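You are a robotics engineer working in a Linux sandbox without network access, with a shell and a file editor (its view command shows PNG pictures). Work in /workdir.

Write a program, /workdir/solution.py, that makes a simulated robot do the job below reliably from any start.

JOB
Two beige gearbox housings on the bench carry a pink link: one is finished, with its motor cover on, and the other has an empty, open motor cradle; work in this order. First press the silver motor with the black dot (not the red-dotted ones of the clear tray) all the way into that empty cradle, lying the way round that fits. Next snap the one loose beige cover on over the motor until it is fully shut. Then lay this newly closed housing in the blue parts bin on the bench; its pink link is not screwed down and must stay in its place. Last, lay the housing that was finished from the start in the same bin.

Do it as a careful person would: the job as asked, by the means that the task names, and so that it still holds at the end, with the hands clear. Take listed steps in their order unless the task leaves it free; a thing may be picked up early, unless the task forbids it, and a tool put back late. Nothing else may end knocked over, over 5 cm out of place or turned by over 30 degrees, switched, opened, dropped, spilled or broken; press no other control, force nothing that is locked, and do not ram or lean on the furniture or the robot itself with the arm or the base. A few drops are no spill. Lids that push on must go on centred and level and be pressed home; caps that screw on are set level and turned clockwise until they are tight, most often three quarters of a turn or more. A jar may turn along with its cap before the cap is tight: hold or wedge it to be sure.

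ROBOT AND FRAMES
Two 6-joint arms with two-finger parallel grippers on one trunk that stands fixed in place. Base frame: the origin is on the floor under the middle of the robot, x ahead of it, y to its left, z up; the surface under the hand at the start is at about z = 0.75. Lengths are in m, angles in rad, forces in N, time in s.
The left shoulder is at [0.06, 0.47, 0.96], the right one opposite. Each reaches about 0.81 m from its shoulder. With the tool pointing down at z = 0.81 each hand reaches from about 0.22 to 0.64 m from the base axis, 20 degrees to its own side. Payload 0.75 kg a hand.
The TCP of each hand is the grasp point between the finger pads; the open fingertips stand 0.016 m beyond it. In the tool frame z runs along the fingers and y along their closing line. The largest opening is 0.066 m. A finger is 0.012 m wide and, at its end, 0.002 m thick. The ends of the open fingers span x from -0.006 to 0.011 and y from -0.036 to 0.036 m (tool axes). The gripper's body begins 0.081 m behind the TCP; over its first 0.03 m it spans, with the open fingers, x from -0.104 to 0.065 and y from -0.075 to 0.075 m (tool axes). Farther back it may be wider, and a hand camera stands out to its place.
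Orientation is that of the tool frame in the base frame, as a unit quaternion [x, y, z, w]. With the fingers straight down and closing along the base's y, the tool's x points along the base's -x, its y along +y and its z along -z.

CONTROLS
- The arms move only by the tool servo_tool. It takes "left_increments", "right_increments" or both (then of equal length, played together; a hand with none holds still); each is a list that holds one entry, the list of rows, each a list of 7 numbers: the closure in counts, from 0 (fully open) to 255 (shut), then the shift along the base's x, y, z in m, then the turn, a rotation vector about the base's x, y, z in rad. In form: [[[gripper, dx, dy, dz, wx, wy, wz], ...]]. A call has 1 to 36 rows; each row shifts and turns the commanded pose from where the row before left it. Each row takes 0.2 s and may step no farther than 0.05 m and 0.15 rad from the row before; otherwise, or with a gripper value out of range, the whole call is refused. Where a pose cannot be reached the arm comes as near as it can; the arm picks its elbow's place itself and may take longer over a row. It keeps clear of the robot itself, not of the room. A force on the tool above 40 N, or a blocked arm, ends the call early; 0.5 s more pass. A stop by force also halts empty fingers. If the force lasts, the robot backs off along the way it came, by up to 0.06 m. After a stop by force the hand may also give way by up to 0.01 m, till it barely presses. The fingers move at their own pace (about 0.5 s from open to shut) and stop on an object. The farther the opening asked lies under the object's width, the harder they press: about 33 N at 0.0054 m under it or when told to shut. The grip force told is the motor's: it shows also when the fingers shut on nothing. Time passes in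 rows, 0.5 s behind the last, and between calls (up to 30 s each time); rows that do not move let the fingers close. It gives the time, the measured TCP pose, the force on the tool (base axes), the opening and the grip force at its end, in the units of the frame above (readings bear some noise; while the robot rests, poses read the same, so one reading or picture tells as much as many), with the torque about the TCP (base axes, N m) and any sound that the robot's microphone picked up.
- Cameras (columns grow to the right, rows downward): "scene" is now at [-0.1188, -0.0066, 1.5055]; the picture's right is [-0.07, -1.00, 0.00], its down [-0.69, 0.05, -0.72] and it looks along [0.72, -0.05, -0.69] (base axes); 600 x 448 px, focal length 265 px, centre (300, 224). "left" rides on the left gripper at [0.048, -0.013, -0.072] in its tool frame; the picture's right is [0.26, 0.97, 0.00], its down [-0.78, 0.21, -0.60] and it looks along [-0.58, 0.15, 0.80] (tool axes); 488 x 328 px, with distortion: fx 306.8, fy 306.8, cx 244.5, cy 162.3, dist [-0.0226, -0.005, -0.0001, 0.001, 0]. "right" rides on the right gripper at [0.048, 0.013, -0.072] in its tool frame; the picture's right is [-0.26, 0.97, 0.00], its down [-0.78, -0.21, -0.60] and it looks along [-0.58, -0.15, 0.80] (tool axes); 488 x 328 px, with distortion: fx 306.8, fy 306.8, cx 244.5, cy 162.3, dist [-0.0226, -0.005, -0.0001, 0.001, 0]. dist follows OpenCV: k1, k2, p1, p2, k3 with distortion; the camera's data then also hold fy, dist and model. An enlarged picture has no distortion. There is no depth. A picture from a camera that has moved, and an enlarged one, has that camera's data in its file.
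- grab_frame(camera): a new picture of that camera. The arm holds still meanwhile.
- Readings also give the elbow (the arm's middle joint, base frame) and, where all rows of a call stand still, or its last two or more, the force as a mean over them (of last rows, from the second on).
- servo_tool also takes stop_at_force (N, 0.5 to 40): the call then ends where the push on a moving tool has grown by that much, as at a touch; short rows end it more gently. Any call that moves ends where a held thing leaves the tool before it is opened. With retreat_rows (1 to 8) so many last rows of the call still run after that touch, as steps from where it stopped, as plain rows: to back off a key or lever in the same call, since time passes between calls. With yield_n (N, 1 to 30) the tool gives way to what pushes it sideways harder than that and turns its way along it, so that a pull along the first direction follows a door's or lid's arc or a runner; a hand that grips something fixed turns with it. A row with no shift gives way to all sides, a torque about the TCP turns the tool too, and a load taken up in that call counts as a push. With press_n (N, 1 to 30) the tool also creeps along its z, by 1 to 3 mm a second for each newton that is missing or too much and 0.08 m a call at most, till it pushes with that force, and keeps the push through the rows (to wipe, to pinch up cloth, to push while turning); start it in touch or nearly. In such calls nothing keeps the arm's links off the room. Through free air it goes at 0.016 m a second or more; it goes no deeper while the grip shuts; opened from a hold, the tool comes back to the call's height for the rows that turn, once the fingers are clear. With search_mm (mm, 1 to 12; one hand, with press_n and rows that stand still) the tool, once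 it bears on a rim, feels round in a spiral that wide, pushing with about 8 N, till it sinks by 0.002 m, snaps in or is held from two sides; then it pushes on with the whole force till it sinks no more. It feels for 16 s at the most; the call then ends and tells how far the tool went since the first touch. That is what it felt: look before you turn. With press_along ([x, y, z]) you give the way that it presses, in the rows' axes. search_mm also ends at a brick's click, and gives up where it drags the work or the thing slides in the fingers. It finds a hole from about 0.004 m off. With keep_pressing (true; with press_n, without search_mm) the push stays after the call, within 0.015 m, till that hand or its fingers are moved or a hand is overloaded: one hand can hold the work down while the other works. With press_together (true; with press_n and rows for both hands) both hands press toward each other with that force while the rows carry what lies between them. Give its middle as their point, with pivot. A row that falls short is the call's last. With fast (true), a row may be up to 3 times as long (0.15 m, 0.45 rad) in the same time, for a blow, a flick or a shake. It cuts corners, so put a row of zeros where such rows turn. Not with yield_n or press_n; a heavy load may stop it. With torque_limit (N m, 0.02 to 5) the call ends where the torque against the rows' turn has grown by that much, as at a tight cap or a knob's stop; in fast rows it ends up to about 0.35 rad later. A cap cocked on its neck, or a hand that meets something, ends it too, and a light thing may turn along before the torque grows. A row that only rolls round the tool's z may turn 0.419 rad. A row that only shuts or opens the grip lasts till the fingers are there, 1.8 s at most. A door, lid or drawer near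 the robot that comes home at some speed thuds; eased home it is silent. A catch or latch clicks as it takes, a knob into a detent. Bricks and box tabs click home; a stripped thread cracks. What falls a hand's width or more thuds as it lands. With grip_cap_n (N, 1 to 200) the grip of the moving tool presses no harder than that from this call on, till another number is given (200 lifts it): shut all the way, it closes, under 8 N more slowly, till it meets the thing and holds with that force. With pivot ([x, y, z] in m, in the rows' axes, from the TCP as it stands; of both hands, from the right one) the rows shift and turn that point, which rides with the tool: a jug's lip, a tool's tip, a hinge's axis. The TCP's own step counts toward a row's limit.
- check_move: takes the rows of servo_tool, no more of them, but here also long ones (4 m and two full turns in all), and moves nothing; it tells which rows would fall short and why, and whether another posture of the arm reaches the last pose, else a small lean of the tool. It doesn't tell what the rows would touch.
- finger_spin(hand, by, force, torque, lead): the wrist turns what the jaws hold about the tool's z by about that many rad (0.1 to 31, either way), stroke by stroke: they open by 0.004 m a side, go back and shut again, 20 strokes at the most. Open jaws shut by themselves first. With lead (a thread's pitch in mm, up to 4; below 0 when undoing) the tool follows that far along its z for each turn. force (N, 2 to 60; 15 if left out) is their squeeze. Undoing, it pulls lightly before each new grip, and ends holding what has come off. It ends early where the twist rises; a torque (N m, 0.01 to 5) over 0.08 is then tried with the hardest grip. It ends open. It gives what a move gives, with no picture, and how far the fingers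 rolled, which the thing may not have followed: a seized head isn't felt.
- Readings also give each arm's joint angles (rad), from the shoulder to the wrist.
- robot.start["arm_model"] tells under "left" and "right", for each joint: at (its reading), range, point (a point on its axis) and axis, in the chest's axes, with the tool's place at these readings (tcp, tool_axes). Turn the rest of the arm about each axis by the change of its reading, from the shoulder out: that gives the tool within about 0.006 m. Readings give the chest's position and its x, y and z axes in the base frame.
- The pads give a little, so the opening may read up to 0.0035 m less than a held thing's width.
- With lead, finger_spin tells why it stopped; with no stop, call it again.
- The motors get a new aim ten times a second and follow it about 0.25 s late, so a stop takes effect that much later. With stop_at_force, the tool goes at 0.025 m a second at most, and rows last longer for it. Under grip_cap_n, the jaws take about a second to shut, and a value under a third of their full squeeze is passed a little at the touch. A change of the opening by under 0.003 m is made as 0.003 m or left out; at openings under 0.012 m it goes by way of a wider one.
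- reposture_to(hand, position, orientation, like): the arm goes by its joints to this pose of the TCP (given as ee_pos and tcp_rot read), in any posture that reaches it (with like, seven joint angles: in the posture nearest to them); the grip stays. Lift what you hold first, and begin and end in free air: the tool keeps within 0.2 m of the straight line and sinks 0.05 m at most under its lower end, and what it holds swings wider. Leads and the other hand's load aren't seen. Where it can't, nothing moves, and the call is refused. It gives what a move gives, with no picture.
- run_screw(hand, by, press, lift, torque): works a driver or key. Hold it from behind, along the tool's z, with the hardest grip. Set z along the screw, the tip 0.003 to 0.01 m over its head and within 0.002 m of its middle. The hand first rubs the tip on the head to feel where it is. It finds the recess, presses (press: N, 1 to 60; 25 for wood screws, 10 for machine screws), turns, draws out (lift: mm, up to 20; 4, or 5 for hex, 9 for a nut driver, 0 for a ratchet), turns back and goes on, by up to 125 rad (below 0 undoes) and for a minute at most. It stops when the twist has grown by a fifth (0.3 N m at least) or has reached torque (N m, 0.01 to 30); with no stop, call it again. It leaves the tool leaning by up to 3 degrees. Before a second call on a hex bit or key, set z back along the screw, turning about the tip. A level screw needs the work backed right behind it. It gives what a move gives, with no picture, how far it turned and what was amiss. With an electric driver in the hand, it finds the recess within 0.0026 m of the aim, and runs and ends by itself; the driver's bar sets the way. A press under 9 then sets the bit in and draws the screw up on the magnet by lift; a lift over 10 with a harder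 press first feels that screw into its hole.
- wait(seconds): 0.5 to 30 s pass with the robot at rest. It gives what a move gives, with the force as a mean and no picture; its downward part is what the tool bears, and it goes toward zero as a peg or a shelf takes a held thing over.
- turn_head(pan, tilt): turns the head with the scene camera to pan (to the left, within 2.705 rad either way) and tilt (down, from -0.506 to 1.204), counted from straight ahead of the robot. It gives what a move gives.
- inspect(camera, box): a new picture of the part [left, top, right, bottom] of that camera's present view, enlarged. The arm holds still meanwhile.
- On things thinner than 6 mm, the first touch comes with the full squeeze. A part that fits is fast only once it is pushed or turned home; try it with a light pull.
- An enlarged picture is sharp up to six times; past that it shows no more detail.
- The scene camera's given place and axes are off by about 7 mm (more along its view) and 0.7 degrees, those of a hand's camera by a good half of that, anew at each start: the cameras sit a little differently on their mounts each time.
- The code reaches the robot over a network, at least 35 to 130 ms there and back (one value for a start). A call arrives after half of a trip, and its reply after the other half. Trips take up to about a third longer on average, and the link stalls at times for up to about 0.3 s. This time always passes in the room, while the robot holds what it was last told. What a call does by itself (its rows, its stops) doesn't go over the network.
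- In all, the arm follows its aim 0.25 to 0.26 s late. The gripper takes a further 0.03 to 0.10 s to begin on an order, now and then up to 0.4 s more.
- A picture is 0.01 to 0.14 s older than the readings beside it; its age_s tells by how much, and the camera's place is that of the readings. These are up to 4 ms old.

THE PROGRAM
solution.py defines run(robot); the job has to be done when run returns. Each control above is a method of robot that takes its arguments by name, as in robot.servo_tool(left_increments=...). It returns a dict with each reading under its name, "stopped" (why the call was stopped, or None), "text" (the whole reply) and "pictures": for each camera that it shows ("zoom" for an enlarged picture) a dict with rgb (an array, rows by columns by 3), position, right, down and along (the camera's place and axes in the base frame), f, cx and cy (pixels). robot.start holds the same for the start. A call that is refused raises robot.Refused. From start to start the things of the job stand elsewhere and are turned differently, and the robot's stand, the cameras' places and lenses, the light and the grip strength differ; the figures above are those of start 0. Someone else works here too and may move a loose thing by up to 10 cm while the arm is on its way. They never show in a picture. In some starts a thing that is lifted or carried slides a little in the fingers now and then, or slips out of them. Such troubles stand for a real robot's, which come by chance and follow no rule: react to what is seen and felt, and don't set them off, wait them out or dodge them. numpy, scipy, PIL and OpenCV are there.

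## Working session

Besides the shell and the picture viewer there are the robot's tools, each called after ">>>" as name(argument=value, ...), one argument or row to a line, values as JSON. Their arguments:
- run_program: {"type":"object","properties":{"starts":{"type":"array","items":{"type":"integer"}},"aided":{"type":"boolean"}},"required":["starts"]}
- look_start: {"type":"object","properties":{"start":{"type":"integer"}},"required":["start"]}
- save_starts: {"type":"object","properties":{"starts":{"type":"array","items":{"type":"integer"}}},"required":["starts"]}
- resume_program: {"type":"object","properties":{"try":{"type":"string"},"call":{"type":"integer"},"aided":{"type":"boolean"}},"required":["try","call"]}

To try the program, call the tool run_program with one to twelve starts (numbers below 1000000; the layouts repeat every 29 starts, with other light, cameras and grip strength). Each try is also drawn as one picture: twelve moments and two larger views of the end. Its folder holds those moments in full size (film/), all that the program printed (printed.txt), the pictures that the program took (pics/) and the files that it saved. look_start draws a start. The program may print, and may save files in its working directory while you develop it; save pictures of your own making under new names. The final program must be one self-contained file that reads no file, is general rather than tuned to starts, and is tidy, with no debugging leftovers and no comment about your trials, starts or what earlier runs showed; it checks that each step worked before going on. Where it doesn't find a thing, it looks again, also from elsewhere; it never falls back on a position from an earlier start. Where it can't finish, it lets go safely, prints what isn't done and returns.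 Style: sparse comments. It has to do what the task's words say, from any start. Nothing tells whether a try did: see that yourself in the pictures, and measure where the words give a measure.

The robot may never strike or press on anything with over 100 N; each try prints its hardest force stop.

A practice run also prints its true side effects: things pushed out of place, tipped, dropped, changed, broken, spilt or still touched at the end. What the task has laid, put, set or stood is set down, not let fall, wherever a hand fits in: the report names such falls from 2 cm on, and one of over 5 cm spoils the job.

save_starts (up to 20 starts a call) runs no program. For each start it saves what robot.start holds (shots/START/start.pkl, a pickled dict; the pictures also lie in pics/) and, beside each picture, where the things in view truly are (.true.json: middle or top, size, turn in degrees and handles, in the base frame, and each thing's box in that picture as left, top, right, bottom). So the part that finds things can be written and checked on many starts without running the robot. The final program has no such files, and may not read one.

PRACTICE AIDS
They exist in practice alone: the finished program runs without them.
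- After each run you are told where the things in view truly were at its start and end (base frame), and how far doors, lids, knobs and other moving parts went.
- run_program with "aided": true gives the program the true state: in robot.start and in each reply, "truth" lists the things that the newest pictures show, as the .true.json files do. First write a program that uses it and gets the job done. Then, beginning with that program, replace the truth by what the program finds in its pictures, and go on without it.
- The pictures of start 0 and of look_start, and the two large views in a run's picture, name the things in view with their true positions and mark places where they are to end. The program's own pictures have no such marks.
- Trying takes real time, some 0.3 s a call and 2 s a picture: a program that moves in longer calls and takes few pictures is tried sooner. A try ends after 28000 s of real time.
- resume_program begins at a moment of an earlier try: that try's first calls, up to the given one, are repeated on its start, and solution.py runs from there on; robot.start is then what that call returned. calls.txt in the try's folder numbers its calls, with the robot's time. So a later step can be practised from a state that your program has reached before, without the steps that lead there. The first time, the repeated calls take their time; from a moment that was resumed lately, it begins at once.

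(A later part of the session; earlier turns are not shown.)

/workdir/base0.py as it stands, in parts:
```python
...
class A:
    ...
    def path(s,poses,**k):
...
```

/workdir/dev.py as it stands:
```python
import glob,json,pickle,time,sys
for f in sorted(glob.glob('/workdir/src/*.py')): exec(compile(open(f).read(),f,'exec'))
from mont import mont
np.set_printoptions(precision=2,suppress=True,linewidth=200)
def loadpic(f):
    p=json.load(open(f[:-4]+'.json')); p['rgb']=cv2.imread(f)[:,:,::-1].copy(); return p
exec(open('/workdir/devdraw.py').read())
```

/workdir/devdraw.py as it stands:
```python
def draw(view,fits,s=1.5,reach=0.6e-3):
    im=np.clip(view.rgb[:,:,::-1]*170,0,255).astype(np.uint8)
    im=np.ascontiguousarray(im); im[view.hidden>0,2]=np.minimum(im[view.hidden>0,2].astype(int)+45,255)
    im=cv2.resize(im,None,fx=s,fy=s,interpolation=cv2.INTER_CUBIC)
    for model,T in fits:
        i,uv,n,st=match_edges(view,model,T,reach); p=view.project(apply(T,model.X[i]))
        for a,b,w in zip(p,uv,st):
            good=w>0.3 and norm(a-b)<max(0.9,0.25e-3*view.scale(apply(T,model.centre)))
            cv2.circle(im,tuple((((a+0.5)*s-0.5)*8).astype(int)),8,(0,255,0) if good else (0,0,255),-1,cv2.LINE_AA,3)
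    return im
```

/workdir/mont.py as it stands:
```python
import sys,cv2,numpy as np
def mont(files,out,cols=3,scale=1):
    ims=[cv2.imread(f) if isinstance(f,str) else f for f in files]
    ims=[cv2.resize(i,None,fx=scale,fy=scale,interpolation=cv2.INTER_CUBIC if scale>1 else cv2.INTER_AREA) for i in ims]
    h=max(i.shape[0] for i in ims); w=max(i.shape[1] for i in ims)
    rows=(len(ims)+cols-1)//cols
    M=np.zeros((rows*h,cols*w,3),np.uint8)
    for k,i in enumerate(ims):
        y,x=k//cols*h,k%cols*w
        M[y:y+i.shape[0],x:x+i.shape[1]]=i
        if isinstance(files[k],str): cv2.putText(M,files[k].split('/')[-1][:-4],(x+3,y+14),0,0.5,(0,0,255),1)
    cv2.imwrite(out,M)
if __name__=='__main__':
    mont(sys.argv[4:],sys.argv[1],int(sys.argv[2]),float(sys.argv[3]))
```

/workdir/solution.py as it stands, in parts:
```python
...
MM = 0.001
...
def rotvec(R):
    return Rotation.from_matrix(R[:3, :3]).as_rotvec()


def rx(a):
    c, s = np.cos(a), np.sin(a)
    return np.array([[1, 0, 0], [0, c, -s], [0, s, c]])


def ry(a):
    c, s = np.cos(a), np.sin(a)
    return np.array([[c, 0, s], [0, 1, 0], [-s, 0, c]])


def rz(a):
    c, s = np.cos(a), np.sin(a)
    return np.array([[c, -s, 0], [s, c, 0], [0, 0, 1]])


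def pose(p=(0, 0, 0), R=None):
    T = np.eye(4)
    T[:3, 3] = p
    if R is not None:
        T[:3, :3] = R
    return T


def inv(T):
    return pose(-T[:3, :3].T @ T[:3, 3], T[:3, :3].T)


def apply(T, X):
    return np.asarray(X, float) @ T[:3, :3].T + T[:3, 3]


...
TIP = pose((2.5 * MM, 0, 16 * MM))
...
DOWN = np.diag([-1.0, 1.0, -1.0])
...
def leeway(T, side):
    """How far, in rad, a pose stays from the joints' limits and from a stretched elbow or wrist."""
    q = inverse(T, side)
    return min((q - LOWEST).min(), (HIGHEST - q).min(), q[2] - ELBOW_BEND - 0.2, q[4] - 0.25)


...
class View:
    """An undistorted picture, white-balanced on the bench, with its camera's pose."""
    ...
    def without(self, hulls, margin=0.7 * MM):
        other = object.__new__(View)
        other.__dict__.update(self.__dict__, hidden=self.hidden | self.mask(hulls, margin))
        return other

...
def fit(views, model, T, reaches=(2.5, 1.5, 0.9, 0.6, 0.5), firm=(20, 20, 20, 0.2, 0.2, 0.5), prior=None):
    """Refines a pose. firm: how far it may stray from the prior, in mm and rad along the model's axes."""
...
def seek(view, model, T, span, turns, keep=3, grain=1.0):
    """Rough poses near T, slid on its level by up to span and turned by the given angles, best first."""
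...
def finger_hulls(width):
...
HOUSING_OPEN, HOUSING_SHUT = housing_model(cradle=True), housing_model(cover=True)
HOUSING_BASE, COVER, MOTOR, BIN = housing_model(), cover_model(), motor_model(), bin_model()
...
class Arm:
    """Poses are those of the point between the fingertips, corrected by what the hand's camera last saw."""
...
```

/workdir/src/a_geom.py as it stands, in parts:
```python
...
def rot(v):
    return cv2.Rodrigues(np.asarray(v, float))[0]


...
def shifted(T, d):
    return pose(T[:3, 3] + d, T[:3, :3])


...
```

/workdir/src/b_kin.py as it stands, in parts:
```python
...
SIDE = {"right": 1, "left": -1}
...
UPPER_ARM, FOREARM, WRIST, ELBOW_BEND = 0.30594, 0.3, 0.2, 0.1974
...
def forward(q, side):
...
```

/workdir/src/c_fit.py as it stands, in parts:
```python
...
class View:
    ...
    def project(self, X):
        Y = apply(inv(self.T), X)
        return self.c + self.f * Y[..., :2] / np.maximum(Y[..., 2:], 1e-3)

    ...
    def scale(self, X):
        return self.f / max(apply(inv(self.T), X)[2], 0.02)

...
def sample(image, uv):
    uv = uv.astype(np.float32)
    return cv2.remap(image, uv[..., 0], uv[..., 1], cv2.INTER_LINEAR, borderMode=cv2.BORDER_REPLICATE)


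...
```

>>> run_program(
  starts=[2,8,16,21],
  aided=true,
)

```text
start 2: the program ran to its end; ended at 190 s after 84 calls; force stops 0; side effects: none; picture: runs/013_start2/film.png
truly, at the start (base frame, m): black-dotted motor middle [0.374, 0.051, 0.757], turned -110.0 degrees; motor cradle of the housing with a loose link top [0.269, -0.161, 0.752], turned 163.0 degrees; housing with a loose link middle [0.264, -0.122, 0.761], turned 163.0 degrees; pin bin top [0.57, 0.089, 0.754], turned -87.0 degrees; closed motor housing middle [0.258, 0.227, 0.761], turned -110.0 degrees; motor cover middle [0.298, 0.216, 0.767], turned -110.0 degrees; toy motor middle [0.297, 0.23, 0.759], turned -110.0 degrees; crank link middle [0.246, -0.134, 0.767], turned 163.0 degrees; motor cover middle [0.42, 0.15, 0.756], turned 90.0 degrees; pin bin middle [0.57, 0.089, 0.787], turned -87.0 degrees; bare housing middle [0.561, 0.296, 0.761], turned 81.0 degrees; reject dish middle [0.54, -0.115, 0.762], turned 90.0 degrees
truly, at the end (base frame, m): black-dotted motor middle [0.374, 0.051, 0.757], turned -110.0 degrees; motor cradle of the housing with a loose link top [0.269, -0.161, 0.752], turned 163.0 degrees; housing with a loose link middle [0.264, -0.122, 0.761], turned 163.0 degrees; pin bin top [0.57, 0.089, 0.754], turned -87.0 degrees; closed motor housing middle [0.258, 0.227, 0.761], turned -110.0 degrees; toy motor middle [0.297, 0.23, 0.759], turned -110.0 degrees; motor cover middle [0.298, 0.216, 0.767], turned -110.0 degrees; bare housing middle [0.559, 0.547, 0.761], turned 94.0 degrees; bare housing middle [0.564, 0.615, 0.761], turned 87.0 degrees; ink pad middle [0.575, -0.575, 0.758], turned 90.0 degrees; bare housing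 middle [0.561, 0.296, 0.761], turned 81.0 degrees; screw tray middle [0.615, 0.425, 0.758], turned 93.0 degrees; parts scale middle [0.595, -0.32, 0.759], turned 90.0 degrees; rubber stamp middle [0.65, -0.47, 0.789], turned -180.0 degrees; motor cover middle [0.42, 0.15, 0.756], turned 90.0 degrees

start 8: the program crashed; ended at 52 s after 29 calls; force stops 0; side effects: none; picture: runs/013_start8/film.png
truly, at the start (base frame, m): black-dotted motor middle [0.29, -0.114, 0.757], turned 8.0 degrees; motor cradle of the housing with a loose link top [0.31, -0.258, 0.752], turned 130.0 degrees; housing with a loose link middle [0.328, -0.223, 0.761], turned 130.0 degrees; pin bin top [0.57, -0.06, 0.754], turned 90.0 degrees; closed motor housing middle [0.283, 0.198, 0.761], turned -27.0 degrees; reject dish middle [0.54, -0.215, 0.762], turned 90.0 degrees; marker pen middle [0.61, -0.22, 0.759], turned 102.0 degrees; washer-head screw middle [0.293, 0.21, 0.766], turned -27.0 degrees; crank link middle [0.302, 0.206, 0.767], turned -27.0 degrees; motor cover middle [0.42, 0.05, 0.756], turned 90.0 degrees; parts scale middle [0.595, -0.42, 0.759], turned 90.0 degrees; motor cover middle [0.299, 0.236, 0.767], turned -27.0 degrees; toy motor middle [0.285, 0.237, 0.759], turned -27.0 degrees; pin bin middle [0.57, -0.06, 0.787], turned 90.0 degrees; parts scale tare button middle [0.681, -0.365, 0.769], slid to -0.0 (shut 0.0, open 0.002); toy motor middle [0.727, -0.243, 0.772], turned 92.0 degrees
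truly, at the end (base frame, m): black-dotted motor middle [0.29, -0.114, 0.757], turned 8.0 degrees; motor cradle of the housing with a loose link top [0.31, -0.258, 0.752], turned 130.0 degrees; housing with a loose link middle [0.328, -0.223, 0.761], turned 130.0 degrees; pin bin top [0.57, -0.06, 0.754], turned 90.0 degrees; closed motor housing middle [0.283, 0.198, 0.761], turned -27.0 degrees; crank link middle [0.306, -0.223, 0.767], turned 130.0 degrees; reject dish middle [0.54, -0.215, 0.762], turned 90.0 degrees; motor cover middle [0.299, 0.236, 0.767], turned -27.0 degrees; toy motor middle [0.285, 0.237, 0.759], turned -27.0 degrees; marker pen middle [0.61, -0.22, 0.759], turned 102.0 degrees; washer-head screw middle [0.293, 0.21, 0.766], turned -27.0 degrees; motor cover middle [0.42, 0.05, 0.756], turned 90.0 degrees; crank link middle [0.302, 0.206, 0.767], turned -27.0 degrees; pin bin middle [0.57, -0.06, 0.787], turned 90.0 degrees; bare housing middle [0.559, 0.448, 0.761], turned 94.0 degrees; bare housing middle [0.564, 0.515, 0.761], turned 87.0 degrees
truly, parts that move: parts scale tare button slides from 0 (shut) to 2 (open) mm: -0 at the start, -0 to -0 on the way, -0 at the end
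Traceback (most recent call last):
  File "solution.py", line 653, in run
    S=D[name]@pose((0,20*MM if 'housing' in name else 0,0))
      ~^^^^^^
KeyError: 'motor cover'

start 16: the program crashed; ended at 48 s after 27 calls; force stops 0; side effects: none; picture: runs/013_start16/film.png
truly, at the start (base frame, m): black-dotted motor middle [0.268, 0.008, 0.757], turned -152.0 degrees; motor cradle of the housing with a loose link top [0.316, -0.126, 0.752], turned 27.0 degrees; housing with a loose link middle [0.346, -0.151, 0.761], turned 27.0 degrees; pin bin top [0.533, 0.079, 0.754], turned -105.0 degrees; closed motor housing middle [0.277, 0.187, 0.761], turned -155.0 degrees; crank link middle [0.351, -0.13, 0.767], turned 27.0 degrees; reject dish middle [0.49, -0.165, 0.762], turned 90.0 degrees; motor cover middle [0.297, 0.15, 0.767], turned -155.0 degrees; washer-head screw middle [0.281, 0.172, 0.766], turned -155.0 degrees; toy motor middle [0.306, 0.161, 0.759], turned -155.0 degrees; marker pen middle [0.56, -0.17, 0.759], turned 102.0 degrees; motor cover middle [0.37, 0.1, 0.756], turned 90.0 degrees; pin bin middle [0.533, 0.079, 0.787], turned -105.0 degrees; parts scale middle [0.545, -0.37, 0.759], turned 90.0 degrees; toy motor middle [0.675, -0.119, 0.772], turned 92.0 degrees; toy motor middle [0.675, -0.144, 0.772], turned 91.0 degrees
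truly, at the end (base frame, m): black-dotted motor middle [0.268, 0.008, 0.757], turned -152.0 degrees; motor cradle of the housing with a loose link top [0.316, -0.126, 0.752], turned 27.0 degrees; housing with a loose link middle [0.346, -0.151, 0.761], turned 27.0 degrees; pin bin top [0.533, 0.079, 0.754], turned -105.0 degrees; closed motor housing middle [0.277, 0.187, 0.761], turned -155.0 degrees; crank link middle [0.351, -0.13, 0.767], turned 27.0 degrees; reject dish middle [0.49, -0.165, 0.762], turned 90.0 degrees; marker pen middle [0.56, -0.17, 0.759], turned 102.0 degrees; motor cover middle [0.37, 0.1, 0.756], turned 90.0 degrees; bare housing middle [0.509, 0.497, 0.761], turned 94.0 degrees; bare housing middle [0.514, 0.565, 0.761], turned 87.0 degrees; pin bin middle [0.533, 0.079, 0.787], turned -105.0 degrees; motor cover middle [0.297, 0.15, 0.767], turned -155.0 degrees; toy motor middle [0.306, 0.161, 0.759], turned -155.0 degrees; parts scale middle [0.545, -0.37, 0.759], turned 90.0 degrees; washer-head screw middle [0.281, 0.172, 0.766], turned -155.0 degrees
truly, parts that move: parts scale tare button slides from 0 (shut) to 2 (open) mm: -0 at the start, -0 to -0 on the way, -0 at the end
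Traceback (most recent call last):
  File "solution.py", line 653, in run
    S=D[name]@pose((0,20*MM if 'housing' in name else 0,0))
      ~^^^^^^
KeyError: 'motor cover'

start 21: the program crashed; ended at 15 s after 8 calls; force stops 0; side effects: none; picture: runs/013_start21/film.png
truly, at the start (base frame, m): black-dotted motor middle [0.28, -0.028, 0.757], turned 80.0 degrees; motor cradle of the housing with a loose link top [0.285, -0.176, 0.752], turned 171.0 degrees; housing with a loose link middle [0.275, -0.138, 0.761], turned 171.0 degrees; pin bin top [0.52, -0.06, 0.754], turned 90.0 degrees; closed motor housing middle [0.308, 0.105, 0.761], turned 179.0 degrees; motor cover middle [0.31, 0.064, 0.767], turned 179.0 degrees; toy motor middle [0.323, 0.069, 0.759], turned 179.0 degrees; motor cover middle [0.37, 0.05, 0.756], turned 90.0 degrees; pin bin middle [0.52, -0.06, 0.787], turned 90.0 degrees; bare housing middle [0.511, 0.196, 0.761], turned 81.0 degrees; reject dish middle [0.49, -0.215, 0.762], turned 90.0 degrees; marker pen middle [0.56, -0.22, 0.759], turned 102.0 degrees; screw tray middle [0.565, 0.325, 0.758], turned 93.0 degrees; toy motor middle [0.675, -0.169, 0.772], turned 92.0 degrees; parts scale middle [0.545, -0.42, 0.759], turned 90.0 degrees; toy motor middle [0.675, -0.194, 0.772], turned 91.0 degrees
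truly, at the end (base frame, m): black-dotted motor middle [0.28, -0.028, 0.757], turned 80.0 degrees; motor cradle of the housing with a loose link top [0.285, -0.176, 0.752], turned 171.0 degrees; housing with a loose link middle [0.275, -0.138, 0.761], turned 171.0 degrees; pin bin top [0.52, -0.06, 0.754], turned 90.0 degrees; closed motor housing middle [0.308, 0.105, 0.761], turned 179.0 degrees; bare housing middle [0.509, 0.447, 0.761], turned 94.0 degrees; bare housing middle [0.514, 0.515, 0.761], turned 87.0 degrees; parts scale middle [0.545, -0.42, 0.759], turned 90.0 degrees; screw tray middle [0.565, 0.325, 0.758], turned 93.0 degrees; rubber stamp middle [0.6, -0.57, 0.789], turned -180.0 degrees; reject dish middle [0.49, -0.215, 0.762], turned 90.0 degrees; ink pad middle [0.525, -0.675, 0.758], turned 90.0 degrees; parts scale tare button middle [0.631, -0.365, 0.769], slid to -0.0 (shut 0.0, open 0.002); screwdriver power supply middle [0.53, 0.74, 0.78], turned 90.0 degrees; bare housing middle [0.511, 0.196, 0.761], turned 81.0 degrees; marker pen middle [0.56, -0.22, 0.759], turned 102.0 degrees
truly, parts that move: parts scale tare button slides from 0 (shut) to 2 (open) mm: -0 at the start, -0 to -0 on the way, -0 at the end
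Traceback (most recent call last):
  File "solution.py", line 650, in run
    D=truth(); out['truth']=D
  File "solution.py", line 648, in truth
    if 'centre' in t and not(t['name']=='motor cover' and t['centre'][2]>0.76): d[t['name']]=lying(*t['centre'][:2],np.radians(t['yaw']))
                                                                                                                               ~^^^^^^^
KeyError: 'yaw'
```

```bash
cd /workdir && sed -i "s/    D=truth(); out\['truth'\]=D/    D={t['name']:lying(*t['centre'][:2],np.radians(t['yaw'])) for t in robot.start['truth'] if 'centre' in t and 'yaw' in t and not(t['name']=='motor cover' and t['centre'][2]>0.76)}; out['truth']=D/; /out\['truth2'\]/d" exp3.py && cat src/*.py exp3.py > solution.py && cat > dv/t2.py <<'EOF'
import sys; sys.path.insert(0,'/workdir')
from dev import *
MOD={'housing with a loose link':(HOUSING_OPEN,(-3,0)),'closed motor housing':(HOUSING_SHUT,(-3,0)),'motor cover':(COVER,(0,1)),'black-dotted motor':(MOTOR,(0,2))}
for run in sys.argv[1:]:
    o=pickle.load(open(f'runs/{run}/log.pkl','rb')); ims=[]; res=[]
    for p in o['pics']:
        T=p['now']; v=View(p,T@p['mount']).without([apply(T,X) for X in finger_hulls(p['width'])])
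        m,off=MOD[p['name']]; S=o['truth'][p['name']]@pose((off[0]*MM,off[1]*MM,0))
        t0=time.time()
        F=max((fit([v],m,R,(4,2.5,1.5,0.9,0.6,0.5)) for R in seek(v,m,S,0.025,np.radians(np.arange(-12,13,4)))),key=lambda f:f.score)
        E=S@inv(F.T); true=E@T
        w=np.degrees(rotvec(E)); d=(true-T)[:3,3]*1e3
        print(p['arm'][0],p['name'][:6],'q',p['q'],'sc %.2f %3d'%(F.score,F.count),'w',w,'tool',T[:3,:3].T@w,'d',d,'%.1fs'%(time.time()-t0))
        ims.append(draw(v,[(m,F.T)],1)); res.append(dict(arm=p['arm'],name=p['name'],q=p['q'],T=T,true=true,score=F.score,fit=F.T))
    pickle.dump(res,open(f'dv/err_{run}.pkl','wb')); mont(ims,f'v/{run}.png',6,0.66)
EOF
python3 dv/t2.py 013_start2
```

```text
r housin q [ 0.9   0.46  1.79  0.27  1.08 -2.39] sc 0.89 253 w [ 1.92 -0.73 -0.76] tool [2.05 0.74 0.16] d [-1.13  4.34 -0.71] 0.1s
r housin q [ 0.91  0.24  2.19  0.47  0.47 -1.05] sc 0.91 214 w [ 1.2  -1.25 -1.24] tool [ 1.6  -1.2   0.75] d [1.36 0.25 1.47] 0.1s
r housin q [0.99 0.58 1.61 0.07 1.29 0.18] sc 0.91 387 w [ 2.43  0.28 -0.52] tool [-1.99 -1.51 -0.16] d [-3.69  4.16 -1.72] 0.1s
r housin q [1.02 0.36 1.94 0.   0.85 1.02] sc 0.81 433 w [ 2.2  -0.22 -0.27] tool [-2.2  -0.21  0.26] d [-3.83  4.08  0.28] 0.1s
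r housin q [0.83 0.35 2.   0.48 0.83 1.28] sc 0.96 350 w [ 1.65 -1.   -1.15] tool [-2.16  0.44  0.44] d [0.78 2.92 0.62] 0.1s
r housin q [1.02 0.35 1.96 0.   0.83 2.59] sc 0.95 317 w [ 1.88 -0.34 -0.24] tool [-0.34  1.88  0.24] d [-2.85  4.43  0.11] 0.1s
r black- q [ 1.12  1.    0.8  -0.28  1.24 -1.94] sc 0.86 288 w [2.01 1.82 0.78] tool [ 2.15 -1.82 -0.19] d [-3.77  3.9  -0.8 ] 0.2s
r black- q [ 0.97  0.89  0.99  0.19  1.02 -0.68] sc 0.81 227 w [ 2.59 -0.46 -0.17] tool [ 0.48 -2.59  0.04] d [-1.89  2.5   1.39] 0.2s
r black- q [ 1.12  1.    0.8  -0.29  1.23  1.19] sc 0.91 301 w [1.57 0.06 0.91] tool [-1.76  0.05 -0.41] d [-4.39  4.04 -1.62] 0.1s
r black- q [0.96 0.88 1.02 0.2  1.01 2.45] sc 0.85 280 w [ 2.21 -0.36 -0.09] tool [-0.37  2.21 -0.02] d [-1.53  3.66  1.75] 0.2s
l closed q [ 0.73  0.34  2.    0.23  1.03 -2.56] sc 0.88 200 w [-3.18 -1.72  4.07] tool [-4.21  1.77 -2.97] d [-1.29 -8.26 -2.19] 0.1s
l closed q [ 0.86  0.22  2.16  0.    0.75 -0.71] sc 0.86 262 w [-4.33 -1.55  3.32] tool [-1.56 -4.32 -3.32] d [-4.65 -7.76 -0.14] 0.1s
l closed q [0.85 0.44 1.85 0.02 1.2  0.05] sc 0.95 275 w [-4.04 -2.01  3.21] tool [ 2.46 -4.27 -2.52] d [-6.99 -9.52 -4.64] 0.1s
l closed q [ 0.85  0.22  2.16 -0.    0.76  0.85] sc 0.90 335 w [-3.47 -1.45  3.61] tool [ 3.47 -1.44 -3.62] d [-4.61 -8.78  0.1 ] 0.1s
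l closed q [0.62 0.27 2.16 0.48 0.83 1.06] sc 0.92 313 w [-1.39 -2.47  4.74] tool [ 4.19 -0.79 -3.5 ] d [ 3.3  -4.41 -0.38] 0.1s
l closed q [ 0.98  0.4   1.94 -0.22  1.12  2.68] sc 0.91 369 w [-3.75 -0.38  2.86] tool [-0.67  3.75 -2.8 ] d [-9.73 -9.97 -6.04] 0.1s
l motor  q [ 0.64  0.83  1.14  0.21  1.47 -2.55] sc 0.86 273 w [-4.06 -0.95  3.89] tool [-5.17  0.9  -2.22] d [-1.72 -6.97 -1.29] 0.1s
l motor  q [ 0.73  0.62  1.47 -0.    1.05 -0.83] sc 0.95 269 w [-5.49 -0.95  2.95] tool [-0.91 -5.49 -2.95] d [-3.14 -6.09  0.19] 0.1s
l motor  q [ 0.72  0.61  1.47 -0.    1.05  0.72] sc 0.95 343 w [-3.3  -1.51  3.14] tool [ 3.28 -1.54 -3.15] d [-4.19 -7.65  1.  ] 0.1s
l motor  q [0.6  0.51 1.72 0.43 0.75 1.88] sc 0.93 313 w [-2.4  -2.03  4.55] tool [ 3.47  2.4  -3.58] d [ 3.33 -0.79  5.41] 0.1s
l black- q [ 0.83  0.97  0.87  0.25  1.56 -2.35] sc 0.90 259 w [-3.67 -0.67  3.51] tool [-4.66  0.64 -2.03] d [-4.5  -8.86 -2.74] 0.1s
l black- q [ 0.93  0.75  1.22  0.    1.17 -0.65] sc 0.92 278 w [-4.11 -1.01  2.91] tool [-1.05 -4.09 -2.91] d [-6.37 -8.55 -2.38] 0.1s
l black- q [ 0.93  0.76  1.22 -0.01  1.17  0.92] sc 0.94 299 w [-3.52 -0.66  2.78] tool [ 3.49 -0.68 -2.81] d [-5.97 -8.54 -1.35] 0.2s
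l black- q [0.83 0.59 1.58 0.35 0.74 2.17] sc 0.84 282 w [-2.48  0.77  3.94] tool [ 0.62  2.48 -3.97] d [ 2.17 -4.3   2.26] 0.1s
```

View /workdir/v/013_start2.png

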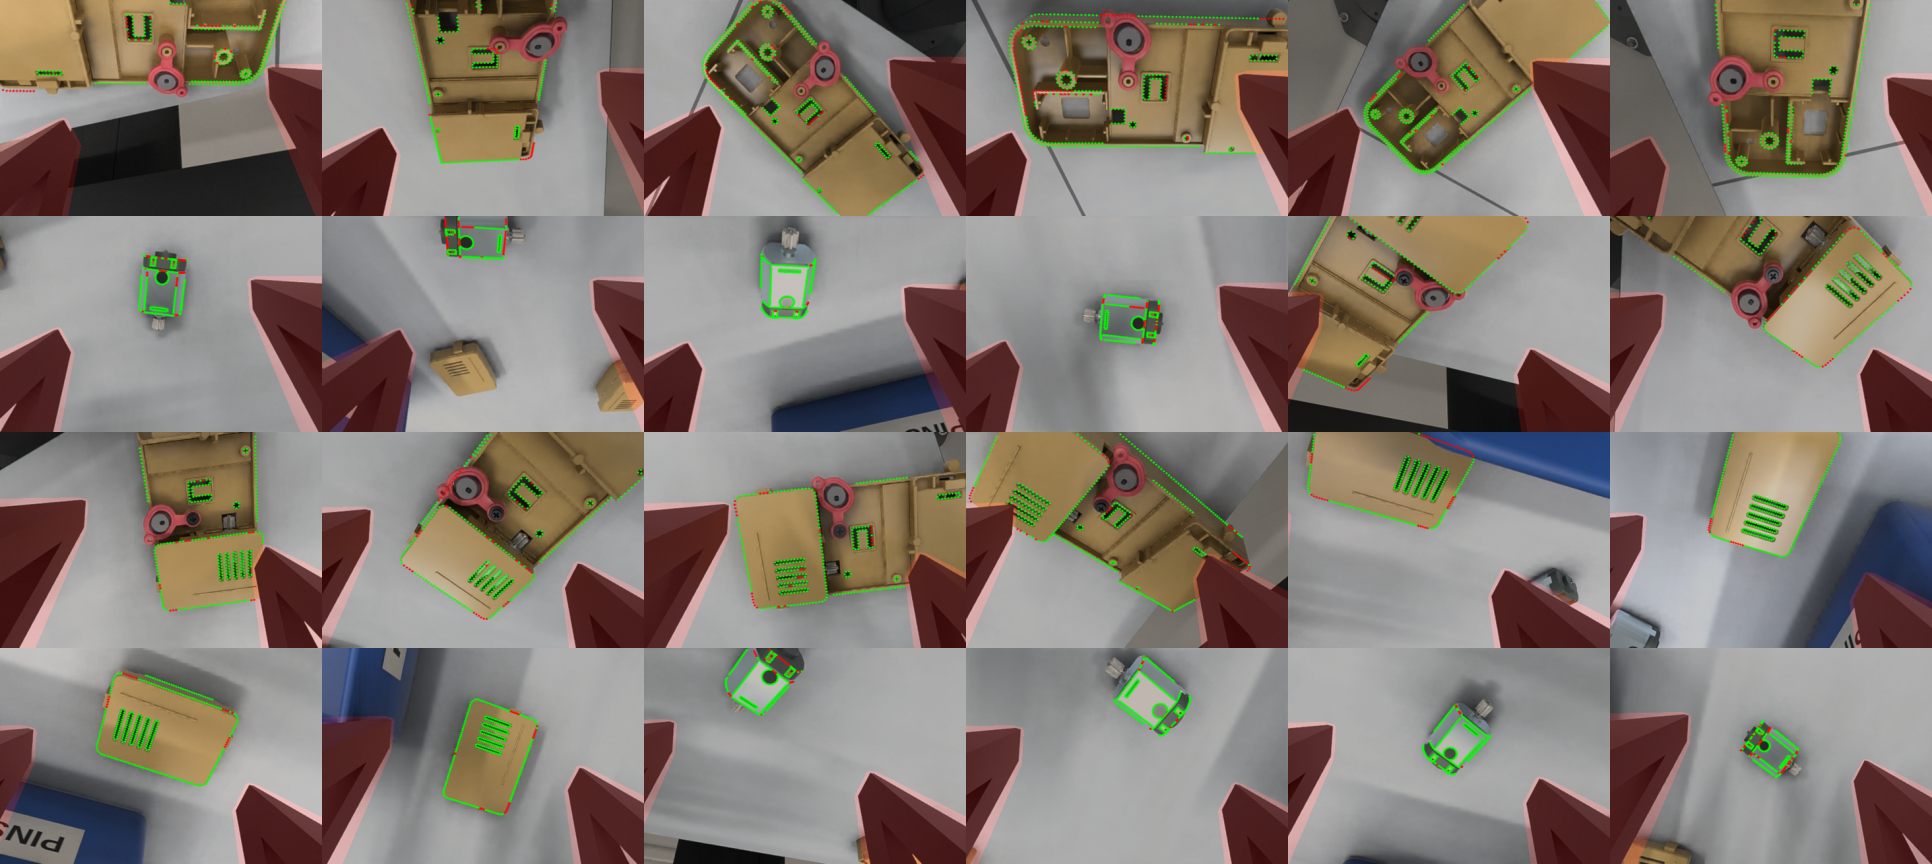

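>>> run_program(
  starts=[8,16,21],
  aided=true,
)

```text
start 8: the program ran to its end; ended at 209 s after 91 calls; force stops 0; side effects: none; picture: runs/014_start8/film.png
truly, at the start (base frame, m): black-dotted motor middle [0.29, -0.114, 0.757], turned 8.0 degrees; motor cradle of the housing with a loose link top [0.31, -0.258, 0.752], turned 130.0 degrees; housing with a loose link middle [0.328, -0.223, 0.761], turned 130.0 degrees; pin bin top [0.57, -0.06, 0.754], turned 90.0 degrees; closed motor housing middle [0.283, 0.198, 0.761], turned -27.0 degrees; reject dish middle [0.54, -0.215, 0.762], turned 90.0 degrees; marker pen middle [0.61, -0.22, 0.759], turned 102.0 degrees; washer-head screw middle [0.293, 0.21, 0.766], turned -27.0 degrees; crank link middle [0.302, 0.206, 0.767], turned -27.0 degrees; motor cover middle [0.42, 0.05, 0.756], turned 90.0 degrees; parts scale middle [0.595, -0.42, 0.759], turned 90.0 degrees; motor cover middle [0.299, 0.236, 0.767], turned -27.0 degrees; toy motor middle [0.285, 0.237, 0.759], turned -27.0 degrees; pin bin middle [0.57, -0.06, 0.787], turned 90.0 degrees; parts scale tare button middle [0.681, -0.365, 0.769], slid to -0.0 (shut 0.0, open 0.002); toy motor middle [0.727, -0.243, 0.772], turned 92.0 degrees
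truly, at the end (base frame, m): black-dotted motor middle [0.29, -0.114, 0.757], turned 8.0 degrees; motor cradle of the housing with a loose link top [0.31, -0.258, 0.752], turned 130.0 degrees; housing with a loose link middle [0.328, -0.223, 0.761], turned 130.0 degrees; pin bin top [0.57, -0.06, 0.754], turned 90.0 degrees; closed motor housing middle [0.283, 0.198, 0.761], turned -27.0 degrees; motor cover middle [0.299, 0.236, 0.767], turned -27.0 degrees; toy motor middle [0.285, 0.237, 0.759], turned -27.0 degrees; washer-head screw middle [0.293, 0.21, 0.766], turned -27.0 degrees; crank link middle [0.302, 0.206, 0.767], turned -27.0 degrees; bare housing middle [0.559, 0.448, 0.761], turned 94.0 degrees; bare housing middle [0.564, 0.515, 0.761], turned 87.0 degrees; parts scale middle [0.595, -0.42, 0.759], turned 90.0 degrees; screw tray middle [0.615, 0.325, 0.758], turned 93.0 degrees; reject dish middle [0.54, -0.215, 0.762], turned 90.0 degrees; rubber stamp middle [0.65, -0.57, 0.789], turned -180.0 degrees; ink pad middle [0.576, -0.675, 0.758], turned 90.0 degrees
truly, parts that move: parts scale tare button slides from 0 (shut) to 2 (open) mm: -0 at the start, -0 to -0 on the way, -0 at the end

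start 16: the program ran to its end; ended at 203 s after 91 calls; force stops 0; side effects: none; picture: runs/014_start16/film.png
truly, at the start (base frame, m): black-dotted motor middle [0.268, 0.008, 0.757], turned -152.0 degrees; motor cradle of the housing with a loose link top [0.316, -0.126, 0.752], turned 27.0 degrees; housing with a loose link middle [0.346, -0.151, 0.761], turned 27.0 degrees; pin bin top [0.533, 0.079, 0.754], turned -105.0 degrees; closed motor housing middle [0.277, 0.187, 0.761], turned -155.0 degrees; crank link middle [0.351, -0.13, 0.767], turned 27.0 degrees; reject dish middle [0.49, -0.165, 0.762], turned 90.0 degrees; motor cover middle [0.297, 0.15, 0.767], turned -155.0 degrees; washer-head screw middle [0.281, 0.172, 0.766], turned -155.0 degrees; toy motor middle [0.306, 0.161, 0.759], turned -155.0 degrees; marker pen middle [0.56, -0.17, 0.759], turned 102.0 degrees; motor cover middle [0.37, 0.1, 0.756], turned 90.0 degrees; pin bin middle [0.533, 0.079, 0.787], turned -105.0 degrees; parts scale middle [0.545, -0.37, 0.759], turned 90.0 degrees; toy motor middle [0.675, -0.119, 0.772], turned 92.0 degrees; toy motor middle [0.675, -0.144, 0.772], turned 91.0 degrees
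truly, at the end (base frame, m): black-dotted motor middle [0.268, 0.008, 0.757], turned -152.0 degrees; motor cradle of the housing with a loose link top [0.316, -0.126, 0.752], turned 27.0 degrees; housing with a loose link middle [0.346, -0.151, 0.761], turned 27.0 degrees; pin bin top [0.534, 0.079, 0.754], turned -105.0 degrees; closed motor housing middle [0.277, 0.187, 0.761], turned -155.0 degrees; bare housing middle [0.509, 0.497, 0.761], turned 94.0 degrees; bare housing middle [0.514, 0.565, 0.761], turned 87.0 degrees; parts scale middle [0.545, -0.37, 0.759], turned 90.0 degrees; screw tray middle [0.565, 0.375, 0.758], turned 93.0 degrees; ink pad middle [0.525, -0.625, 0.758], turned 90.0 degrees; washer-head screw middle [0.281, 0.172, 0.766], turned -155.0 degrees; rubber stamp middle [0.6, -0.52, 0.789], turned -180.0 degrees; toy motor middle [0.306, 0.161, 0.759], turned -155.0 degrees; bare housing middle [0.511, 0.246, 0.761], turned 81.0 degrees; motor cover middle [0.297, 0.15, 0.767], turned -155.0 degrees; crank link middle [0.351, -0.13, 0.767], turned 27.0 degrees
truly, parts that move: parts scale tare button slides from 0 (shut) to 2 (open) mm: -0 at the start, -0 to -0 on the way, -0 at the end

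start 21: the program ran to its end; ended at 235 s after 100 calls; force stops 0; side effects: none; picture: runs/014_start21/film.png
truly, at the start (base frame, m): black-dotted motor middle [0.28, -0.028, 0.757], turned 80.0 degrees; motor cradle of the housing with a loose link top [0.285, -0.176, 0.752], turned 171.0 degrees; housing with a loose link middle [0.275, -0.138, 0.761], turned 171.0 degrees; pin bin top [0.52, -0.06, 0.754], turned 90.0 degrees; closed motor housing middle [0.308, 0.105, 0.761], turned 179.0 degrees; motor cover middle [0.31, 0.064, 0.767], turned 179.0 degrees; toy motor middle [0.323, 0.069, 0.759], turned 179.0 degrees; motor cover middle [0.37, 0.05, 0.756], turned 90.0 degrees; pin bin middle [0.52, -0.06, 0.787], turned 90.0 degrees; bare housing middle [0.511, 0.196, 0.761], turned 81.0 degrees; reject dish middle [0.49, -0.215, 0.762], turned 90.0 degrees; marker pen middle [0.56, -0.22, 0.759], turned 102.0 degrees; screw tray middle [0.565, 0.325, 0.758], turned 93.0 degrees; toy motor middle [0.675, -0.169, 0.772], turned 92.0 degrees; parts scale middle [0.545, -0.42, 0.759], turned 90.0 degrees; toy motor middle [0.675, -0.194, 0.772], turned 91.0 degrees
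truly, at the end (base frame, m): black-dotted motor middle [0.28, -0.028, 0.757], turned 80.0 degrees; motor cradle of the housing with a loose link top [0.285, -0.176, 0.752], turned 171.0 degrees; housing with a loose link middle [0.275, -0.138, 0.761], turned 171.0 degrees; pin bin top [0.52, -0.06, 0.754], turned 90.0 degrees; closed motor housing middle [0.308, 0.105, 0.761], turned 179.0 degrees; bare housing middle [0.509, 0.447, 0.761], turned 94.0 degrees; bare housing middle [0.514, 0.515, 0.761], turned 87.0 degrees; parts scale middle [0.545, -0.42, 0.759], turned 90.0 degrees; screw tray middle [0.565, 0.325, 0.758], turned 93.0 degrees; rubber stamp middle [0.6, -0.57, 0.789], turned -180.0 degrees; reject dish middle [0.49, -0.215, 0.762], turned 90.0 degrees; ink pad middle [0.525, -0.675, 0.758], turned 90.0 degrees; parts scale tare button middle [0.631, -0.365, 0.769], slid to -0.0 (shut 0.0, open 0.002); bare housing middle [0.511, 0.196, 0.761], turned 81.0 degrees; screwdriver power supply middle [0.53, 0.74, 0.78], turned 90.0 degrees; marker pen middle [0.56, -0.22, 0.759], turned 102.0 degrees
truly, parts that move: parts scale tare button slides from 0 (shut) to 2 (open) mm: -0 at the start, -0 to -0 on the way, -0 at the end
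```

```bash
cd /workdir && python3 dv/t2.py 014_start8 014_start16 014_start21 | awk '{print substr($0,1,8), substr($0,index($0,"sc"))}' | sed 's/tool \[[^]]*\]//' | awk '$4<0.75'; cat > dv/t3.py <<'EOF'
import sys; sys.path.insert(0,'/workdir')
from dev import *
from scipy.optimize import least_squares
for run in sys.argv[1:]:
  res=pickle.load(open(f'dv/err_{run}.pkl','rb'))
  for arm in SIDE:
    R=[r for r in res if r['arm']==arm and r['score']>0.75]; side=SIDE[arm]
    def f(x,mode):
        out=[]
        for r in R:
            q=r['q']; dq=x[:6].copy()
            if mode>=2:
                a,b=q[1]+ELBOW_BEND,q[1]+q[2]; 
                dq[1]+=x[12]*np.sin(a); dq[2]+=x[13]*np.sin(b); dq[4]+=x[14]*np.sin(b+q[4])
            T=forward(q+dq,side)
            if mode>=1: T=shifted(T,x[6:9])@pose(R=rot(x[9:12]))
            out.append(np.r_[(r['true']-T)[:3,3]*1e3,np.degrees(rotvec(r['true'][:3,:3]@T[:3,:3].T))*2])
        return np.r_[np.concatenate(out),x*3]
    print(run,arm,len(R),'raw rms',np.sqrt((f(np.zeros(15),0)[:-15].reshape(-1,6)**2).mean(0))/[1,1,1,2,2,2])
    for mode in (0,1,2):
        s=least_squares(f,np.zeros(15),args=(mode,)); e=s.fun[:-15].reshape(-1,6)
        print('  ',mode,np.sqrt((e**2).mean(0))/[1,1,1,2,2,2],'dq',np.degrees(s.x[:6]),'d',s.x[6:9]*1e3,'tool',np.degrees(s.x[9:12]),np.degrees(s.x[12:]))
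EOF
python3 dv/t3.py 013_start2 014_start8 014_start16 014_start21
```

```text
l closed sc 0.46 376 w [-1.46 -4.11 -3.7 ]  d [-2.49 -8.7  -2.23] 0.1s
013_start2 right 10 raw rms [2.82 3.63 1.2  2.01 0.84 0.73]
   0 [0.52 1.21 0.5  0.29 0.57 0.11] dq [-0.06 -0.56  1.11  1.63 -2.01 -0.89] d [0. 0. 0.] tool [0. 0. 0.] [0. 0. 0.]
   1 [0.42 0.42 0.33 0.22 0.39 0.09] dq [-0.37  0.13  0.16  1.47 -2.05  0.15] d [-5.31 -2.17  1.33] tool [-0.01 -0.2  -1.22] [0. 0. 0.]
   2 [0.39 0.41 0.33 0.23 0.39 0.09] dq [-0.37  0.14  0.08  1.47 -2.15  0.13] d [-5.09 -1.77  1.56] tool [-0.01 -0.2  -1.22] [-0.11  0.28  0.19]
013_start2 left 14 raw rms [4.94 7.57 2.87 3.64 1.43 3.59]
   0 [1.3  2.69 1.46 0.67 0.75 0.22] dq [ 0.03 -1.24  2.49  2.75 -4.45  1.49] d [0. 0. 0.] tool [0. 0. 0.] [0. 0. 0.]
   1 [0.47 0.43 1.13 0.4  0.5  0.18] dq [-0.71  0.4  -0.34  2.57 -3.63  3.69] d [-13.01   4.32   0.76] tool [-0.38 -0.5   2.68] [0. 0. 0.]
   2 [0.5  0.42 1.1  0.38 0.47 0.17] dq [-0.72 -0.21 -0.34  2.58 -3.7   5.73] d [-11.59   2.93  -0.6 ] tool [-0.37 -0.51  4.74] [0.15 0.71 0.41]
014_start8 right 13 raw rms [2.87 2.7  3.96 2.53 3.07 1.71]
   0 [0.69 0.7  0.8  0.52 0.55 0.24] dq [ 1.92  0.55 -0.32 -4.6  -0.54  3.27] d [0. 0. 0.] tool [0. 0. 0.] [0. 0. 0.]
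   1 [0.58 0.72 0.76 0.41 0.53 0.22] dq [ 1.77  0.71 -0.37 -4.61 -0.64  5.17] d [-1.04  0.6   1.05] tool [ 0.3  -0.21 -2.05] [0. 0. 0.]
   2 [0.53 0.67 0.78 0.41 0.5  0.23] dq [ 1.78  0.77 -0.99 -4.66 -0.94  5.78] d [-0.25  1.76  1.47] tool [ 0.29 -0.22 -2.63] [-0.43  1.4  -0.11]
014_start8 left 13 raw rms [1.06 1.18 0.85 0.68 0.87 2.66]
   0 [0.61 0.87 0.79 0.44 0.47 0.25] dq [ 0.15 -0.34  0.52  0.01 -0.71 -2.58] d [0. 0. 0.] tool [0. 0. 0.] [0. 0. 0.]
   1 [0.57 0.82 0.74 0.38 0.42 0.23] dq [ 0.08 -0.06  0.19 -0.04 -0.71  1.  ] d [-1.51  0.69  0.79] tool [ 0.13 -0.3   3.62] [0. 0. 0.]
   2 [0.51 0.84 0.68 0.4  0.37 0.22] dq [ 0.19 -0.96  0.22 -0.05 -0.64  1.35] d [ 0.28 -0.17 -1.99] tool [ 0.14 -0.31  3.85] [ 0.36  0.62 -0.38]
014_start16 right 12 raw rms [2.94 6.33 1.42 1.69 1.45 2.  ]
   0 [0.74 1.08 0.63 0.49 0.37 0.15] dq [-0.68  0.7  -1.07  0.08  2.45 -2.59] d [0. 0. 0.] tool [0. 0. 0.] [0. 0. 0.]
   1 [0.63 0.76 0.63 0.34 0.24 0.14] dq [-0.19  0.18 -0.1   0.13  2.12 -2.77] d [ 5.63  0.48 -0.03] tool [0.02 0.41 0.61] [0. 0. 0.]
   2 [0.63 0.57 0.63 0.36 0.24 0.13] dq [-0.15 -0.36  1.09  0.13  2.44 -4.54] d [ 5.52 -0.37 -1.45] tool [0.03 0.38 2.44] [ 0.77 -1.8  -0.36]
014_start16 left 14 raw rms [4.11 9.93 4.3  0.87 4.2  2.49]
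   0 [0.91 1.56 0.85 0.51 0.6  0.19] dq [ 2.6  -0.14  0.64 -3.81 -3.17  2.02] d [0. 0. 0.] tool [0. 0. 0.] [0. 0. 0.]
   1 [0.61 0.76 0.73 0.5  0.57 0.18] dq [ 1.52  0.71 -0.67 -3.94 -2.74  4.99] d [-10.34  -1.13   1.16] tool [-0.13  0.1   3.93] [0. 0. 0.]
   2 [0.57 0.8  0.72 0.49 0.55 0.19] dq [ 1.51  0.4  -0.64 -3.95 -2.64  6.33] d [-10.2   -1.46   0.1 ] tool [-0.11  0.1   5.26] [0.2  0.07 0.29]
014_start21 right 14 raw rms [1.13 1.29 1.44 0.68 0.72 0.25]
   0 [0.73 0.67 0.66 0.72 0.45 0.2 ] dq [ 0.32  0.03  0.18 -0.45 -0.52  0.64] d [0. 0. 0.] tool [0. 0. 0.] [0. 0. 0.]
   1 [0.69 0.62 0.64 0.45 0.3  0.17] dq [ 0.31  0.1   0.02 -0.41 -0.48  4.57] d [-0.34 -0.72 -0.18] tool [ 0.34 -0.57 -3.94] [0. 0. 0.]
   2 [0.68 0.63 0.63 0.45 0.3  0.17] dq [ 0.3   0.33 -0.23 -0.41 -0.65  4.85] d [-0.26 -0.32  0.7 ] tool [ 0.33 -0.57 -4.25] [-0.28  0.48  0.09]
014_start21 left 15 raw rms [2.61 3.2  1.92 1.85 0.91 2.27]
   0 [0.67 1.   0.84 0.58 0.57 0.18] dq [-0.26 -0.58  0.92  1.89 -1.38  0.98] d [0. 0. 0.] tool [0. 0. 0.] [0. 0. 0.]
   1 [0.6  0.54 0.77 0.34 0.45 0.16] dq [-1.    0.07 -0.16  1.81 -0.94  1.76] d [-7.43 -0.81  0.74] tool [-0.04 -0.58  1.41] [0. 0. 0.]
   2 [0.58 0.54 0.75 0.34 0.45 0.16] dq [-0.98 -0.8   0.28  1.81 -0.7   2.55] d [-6.9  -1.21 -2.07] tool [-0.04 -0.58  2.15] [ 0.62 -0.35  0.04]
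```

```bash
cd /workdir && cat > dv/t4.py <<'EOF'
import sys; sys.path.insert(0,'/workdir')
from dev import *
ims=[];rs=[]
for s in (6,10,25,4):
    o=pickle.load(open(f'runs/011_start{s}/log.pkl','rb')); p=o['pics']['over']; v=View(p); print(p['rgb'].shape,v.f,v.white,v.scale(np.array([.35,0,.75]))/1e3)
    ims.append(p['rgb'][:,:,::-1])
    X,Y=np.meshgrid(np.arange(760,140,-2),np.arange(500,-420,-2),indexing='ij')
    uv=v.project(np.dstack([X,Y,X*0+760])*MM); rs.append(np.clip(sample(v.rgb,uv)*180,0,255).astype(np.uint8)[:,:,::-1])
mont(ims,'v/a.png',2,1.2); mont(rs,'v/b.png',2,1.6)
EOF
python3 dv/t4.py
```

```text
(448, 600, 3) 544.7 [167. 175. 181.] 0.6234428275053742
(448, 600, 3) 544.1 [216. 216. 212.] 0.6227276289689926
(448, 600, 3) 543.7 [184. 194. 199.] 0.6221995424094958
(448, 600, 3) 543.0 [168. 170. 167.] 0.6215923830277568
```

View /workdir/v/b.png

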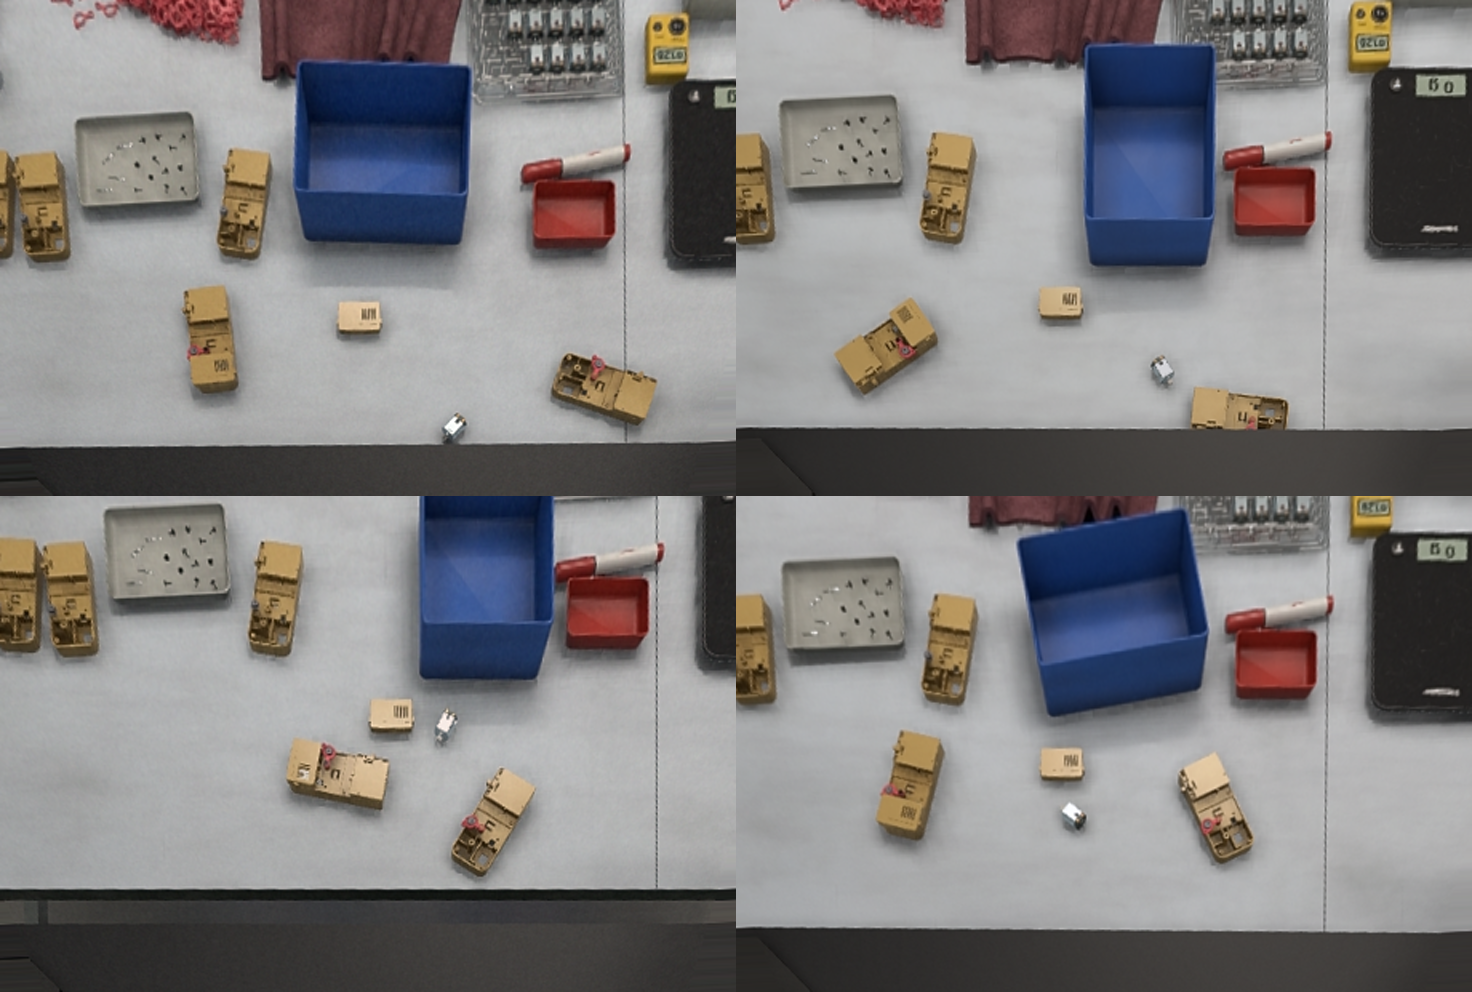

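```bash
cd /workdir && cat > exp4.py <<'EOF'


class Rig:
    def __init__(self, robot):
        self.robot, self.reading = robot, robot.start
        self.arms=[Arm(self,n) for n in SIDE]
    def call(self, control, **arguments):
        self.reading = getattr(self.robot, control)(**arguments)
        return self.reading
def run(robot):
    import pickle
    rig=Rig(robot); a=rig.arms[0]; out=[]
    for yaw in range(-90,240,30):
      for tilt,lean in ((0,0),(0.3,0),(-0.3,0),(0,0.15),(0,-0.15)):
        R=rz(np.radians(yaw))@ry(tilt)@rx(lean)@DOWN
        Ts=[pose((0.32,-0.13,0.87),R)]+[pose((x,-0.13,0.756),R) for x in np.arange(0.30,0.159,-0.005)]
        if leeway(Ts[1],1)<0: continue
        rows=[];A=a.aim@inv(TIP)
        for T in Ts:
            B=T@inv(TIP); rows.append([0,*map(float,np.r_[(B-A)[:3,3],rotvec(B[:3,:3]@A[:3,:3].T)])]); A=B
        r=robot.check_move(right_increments=[rows]); out.append((yaw,tilt,lean,Ts,r['text'],[k for k in r]))
    pickle.dump(out,open('log.pkl','wb'))
EOF
cat src/*.py exp4.py > solution.py
```

```text
(no output)
```

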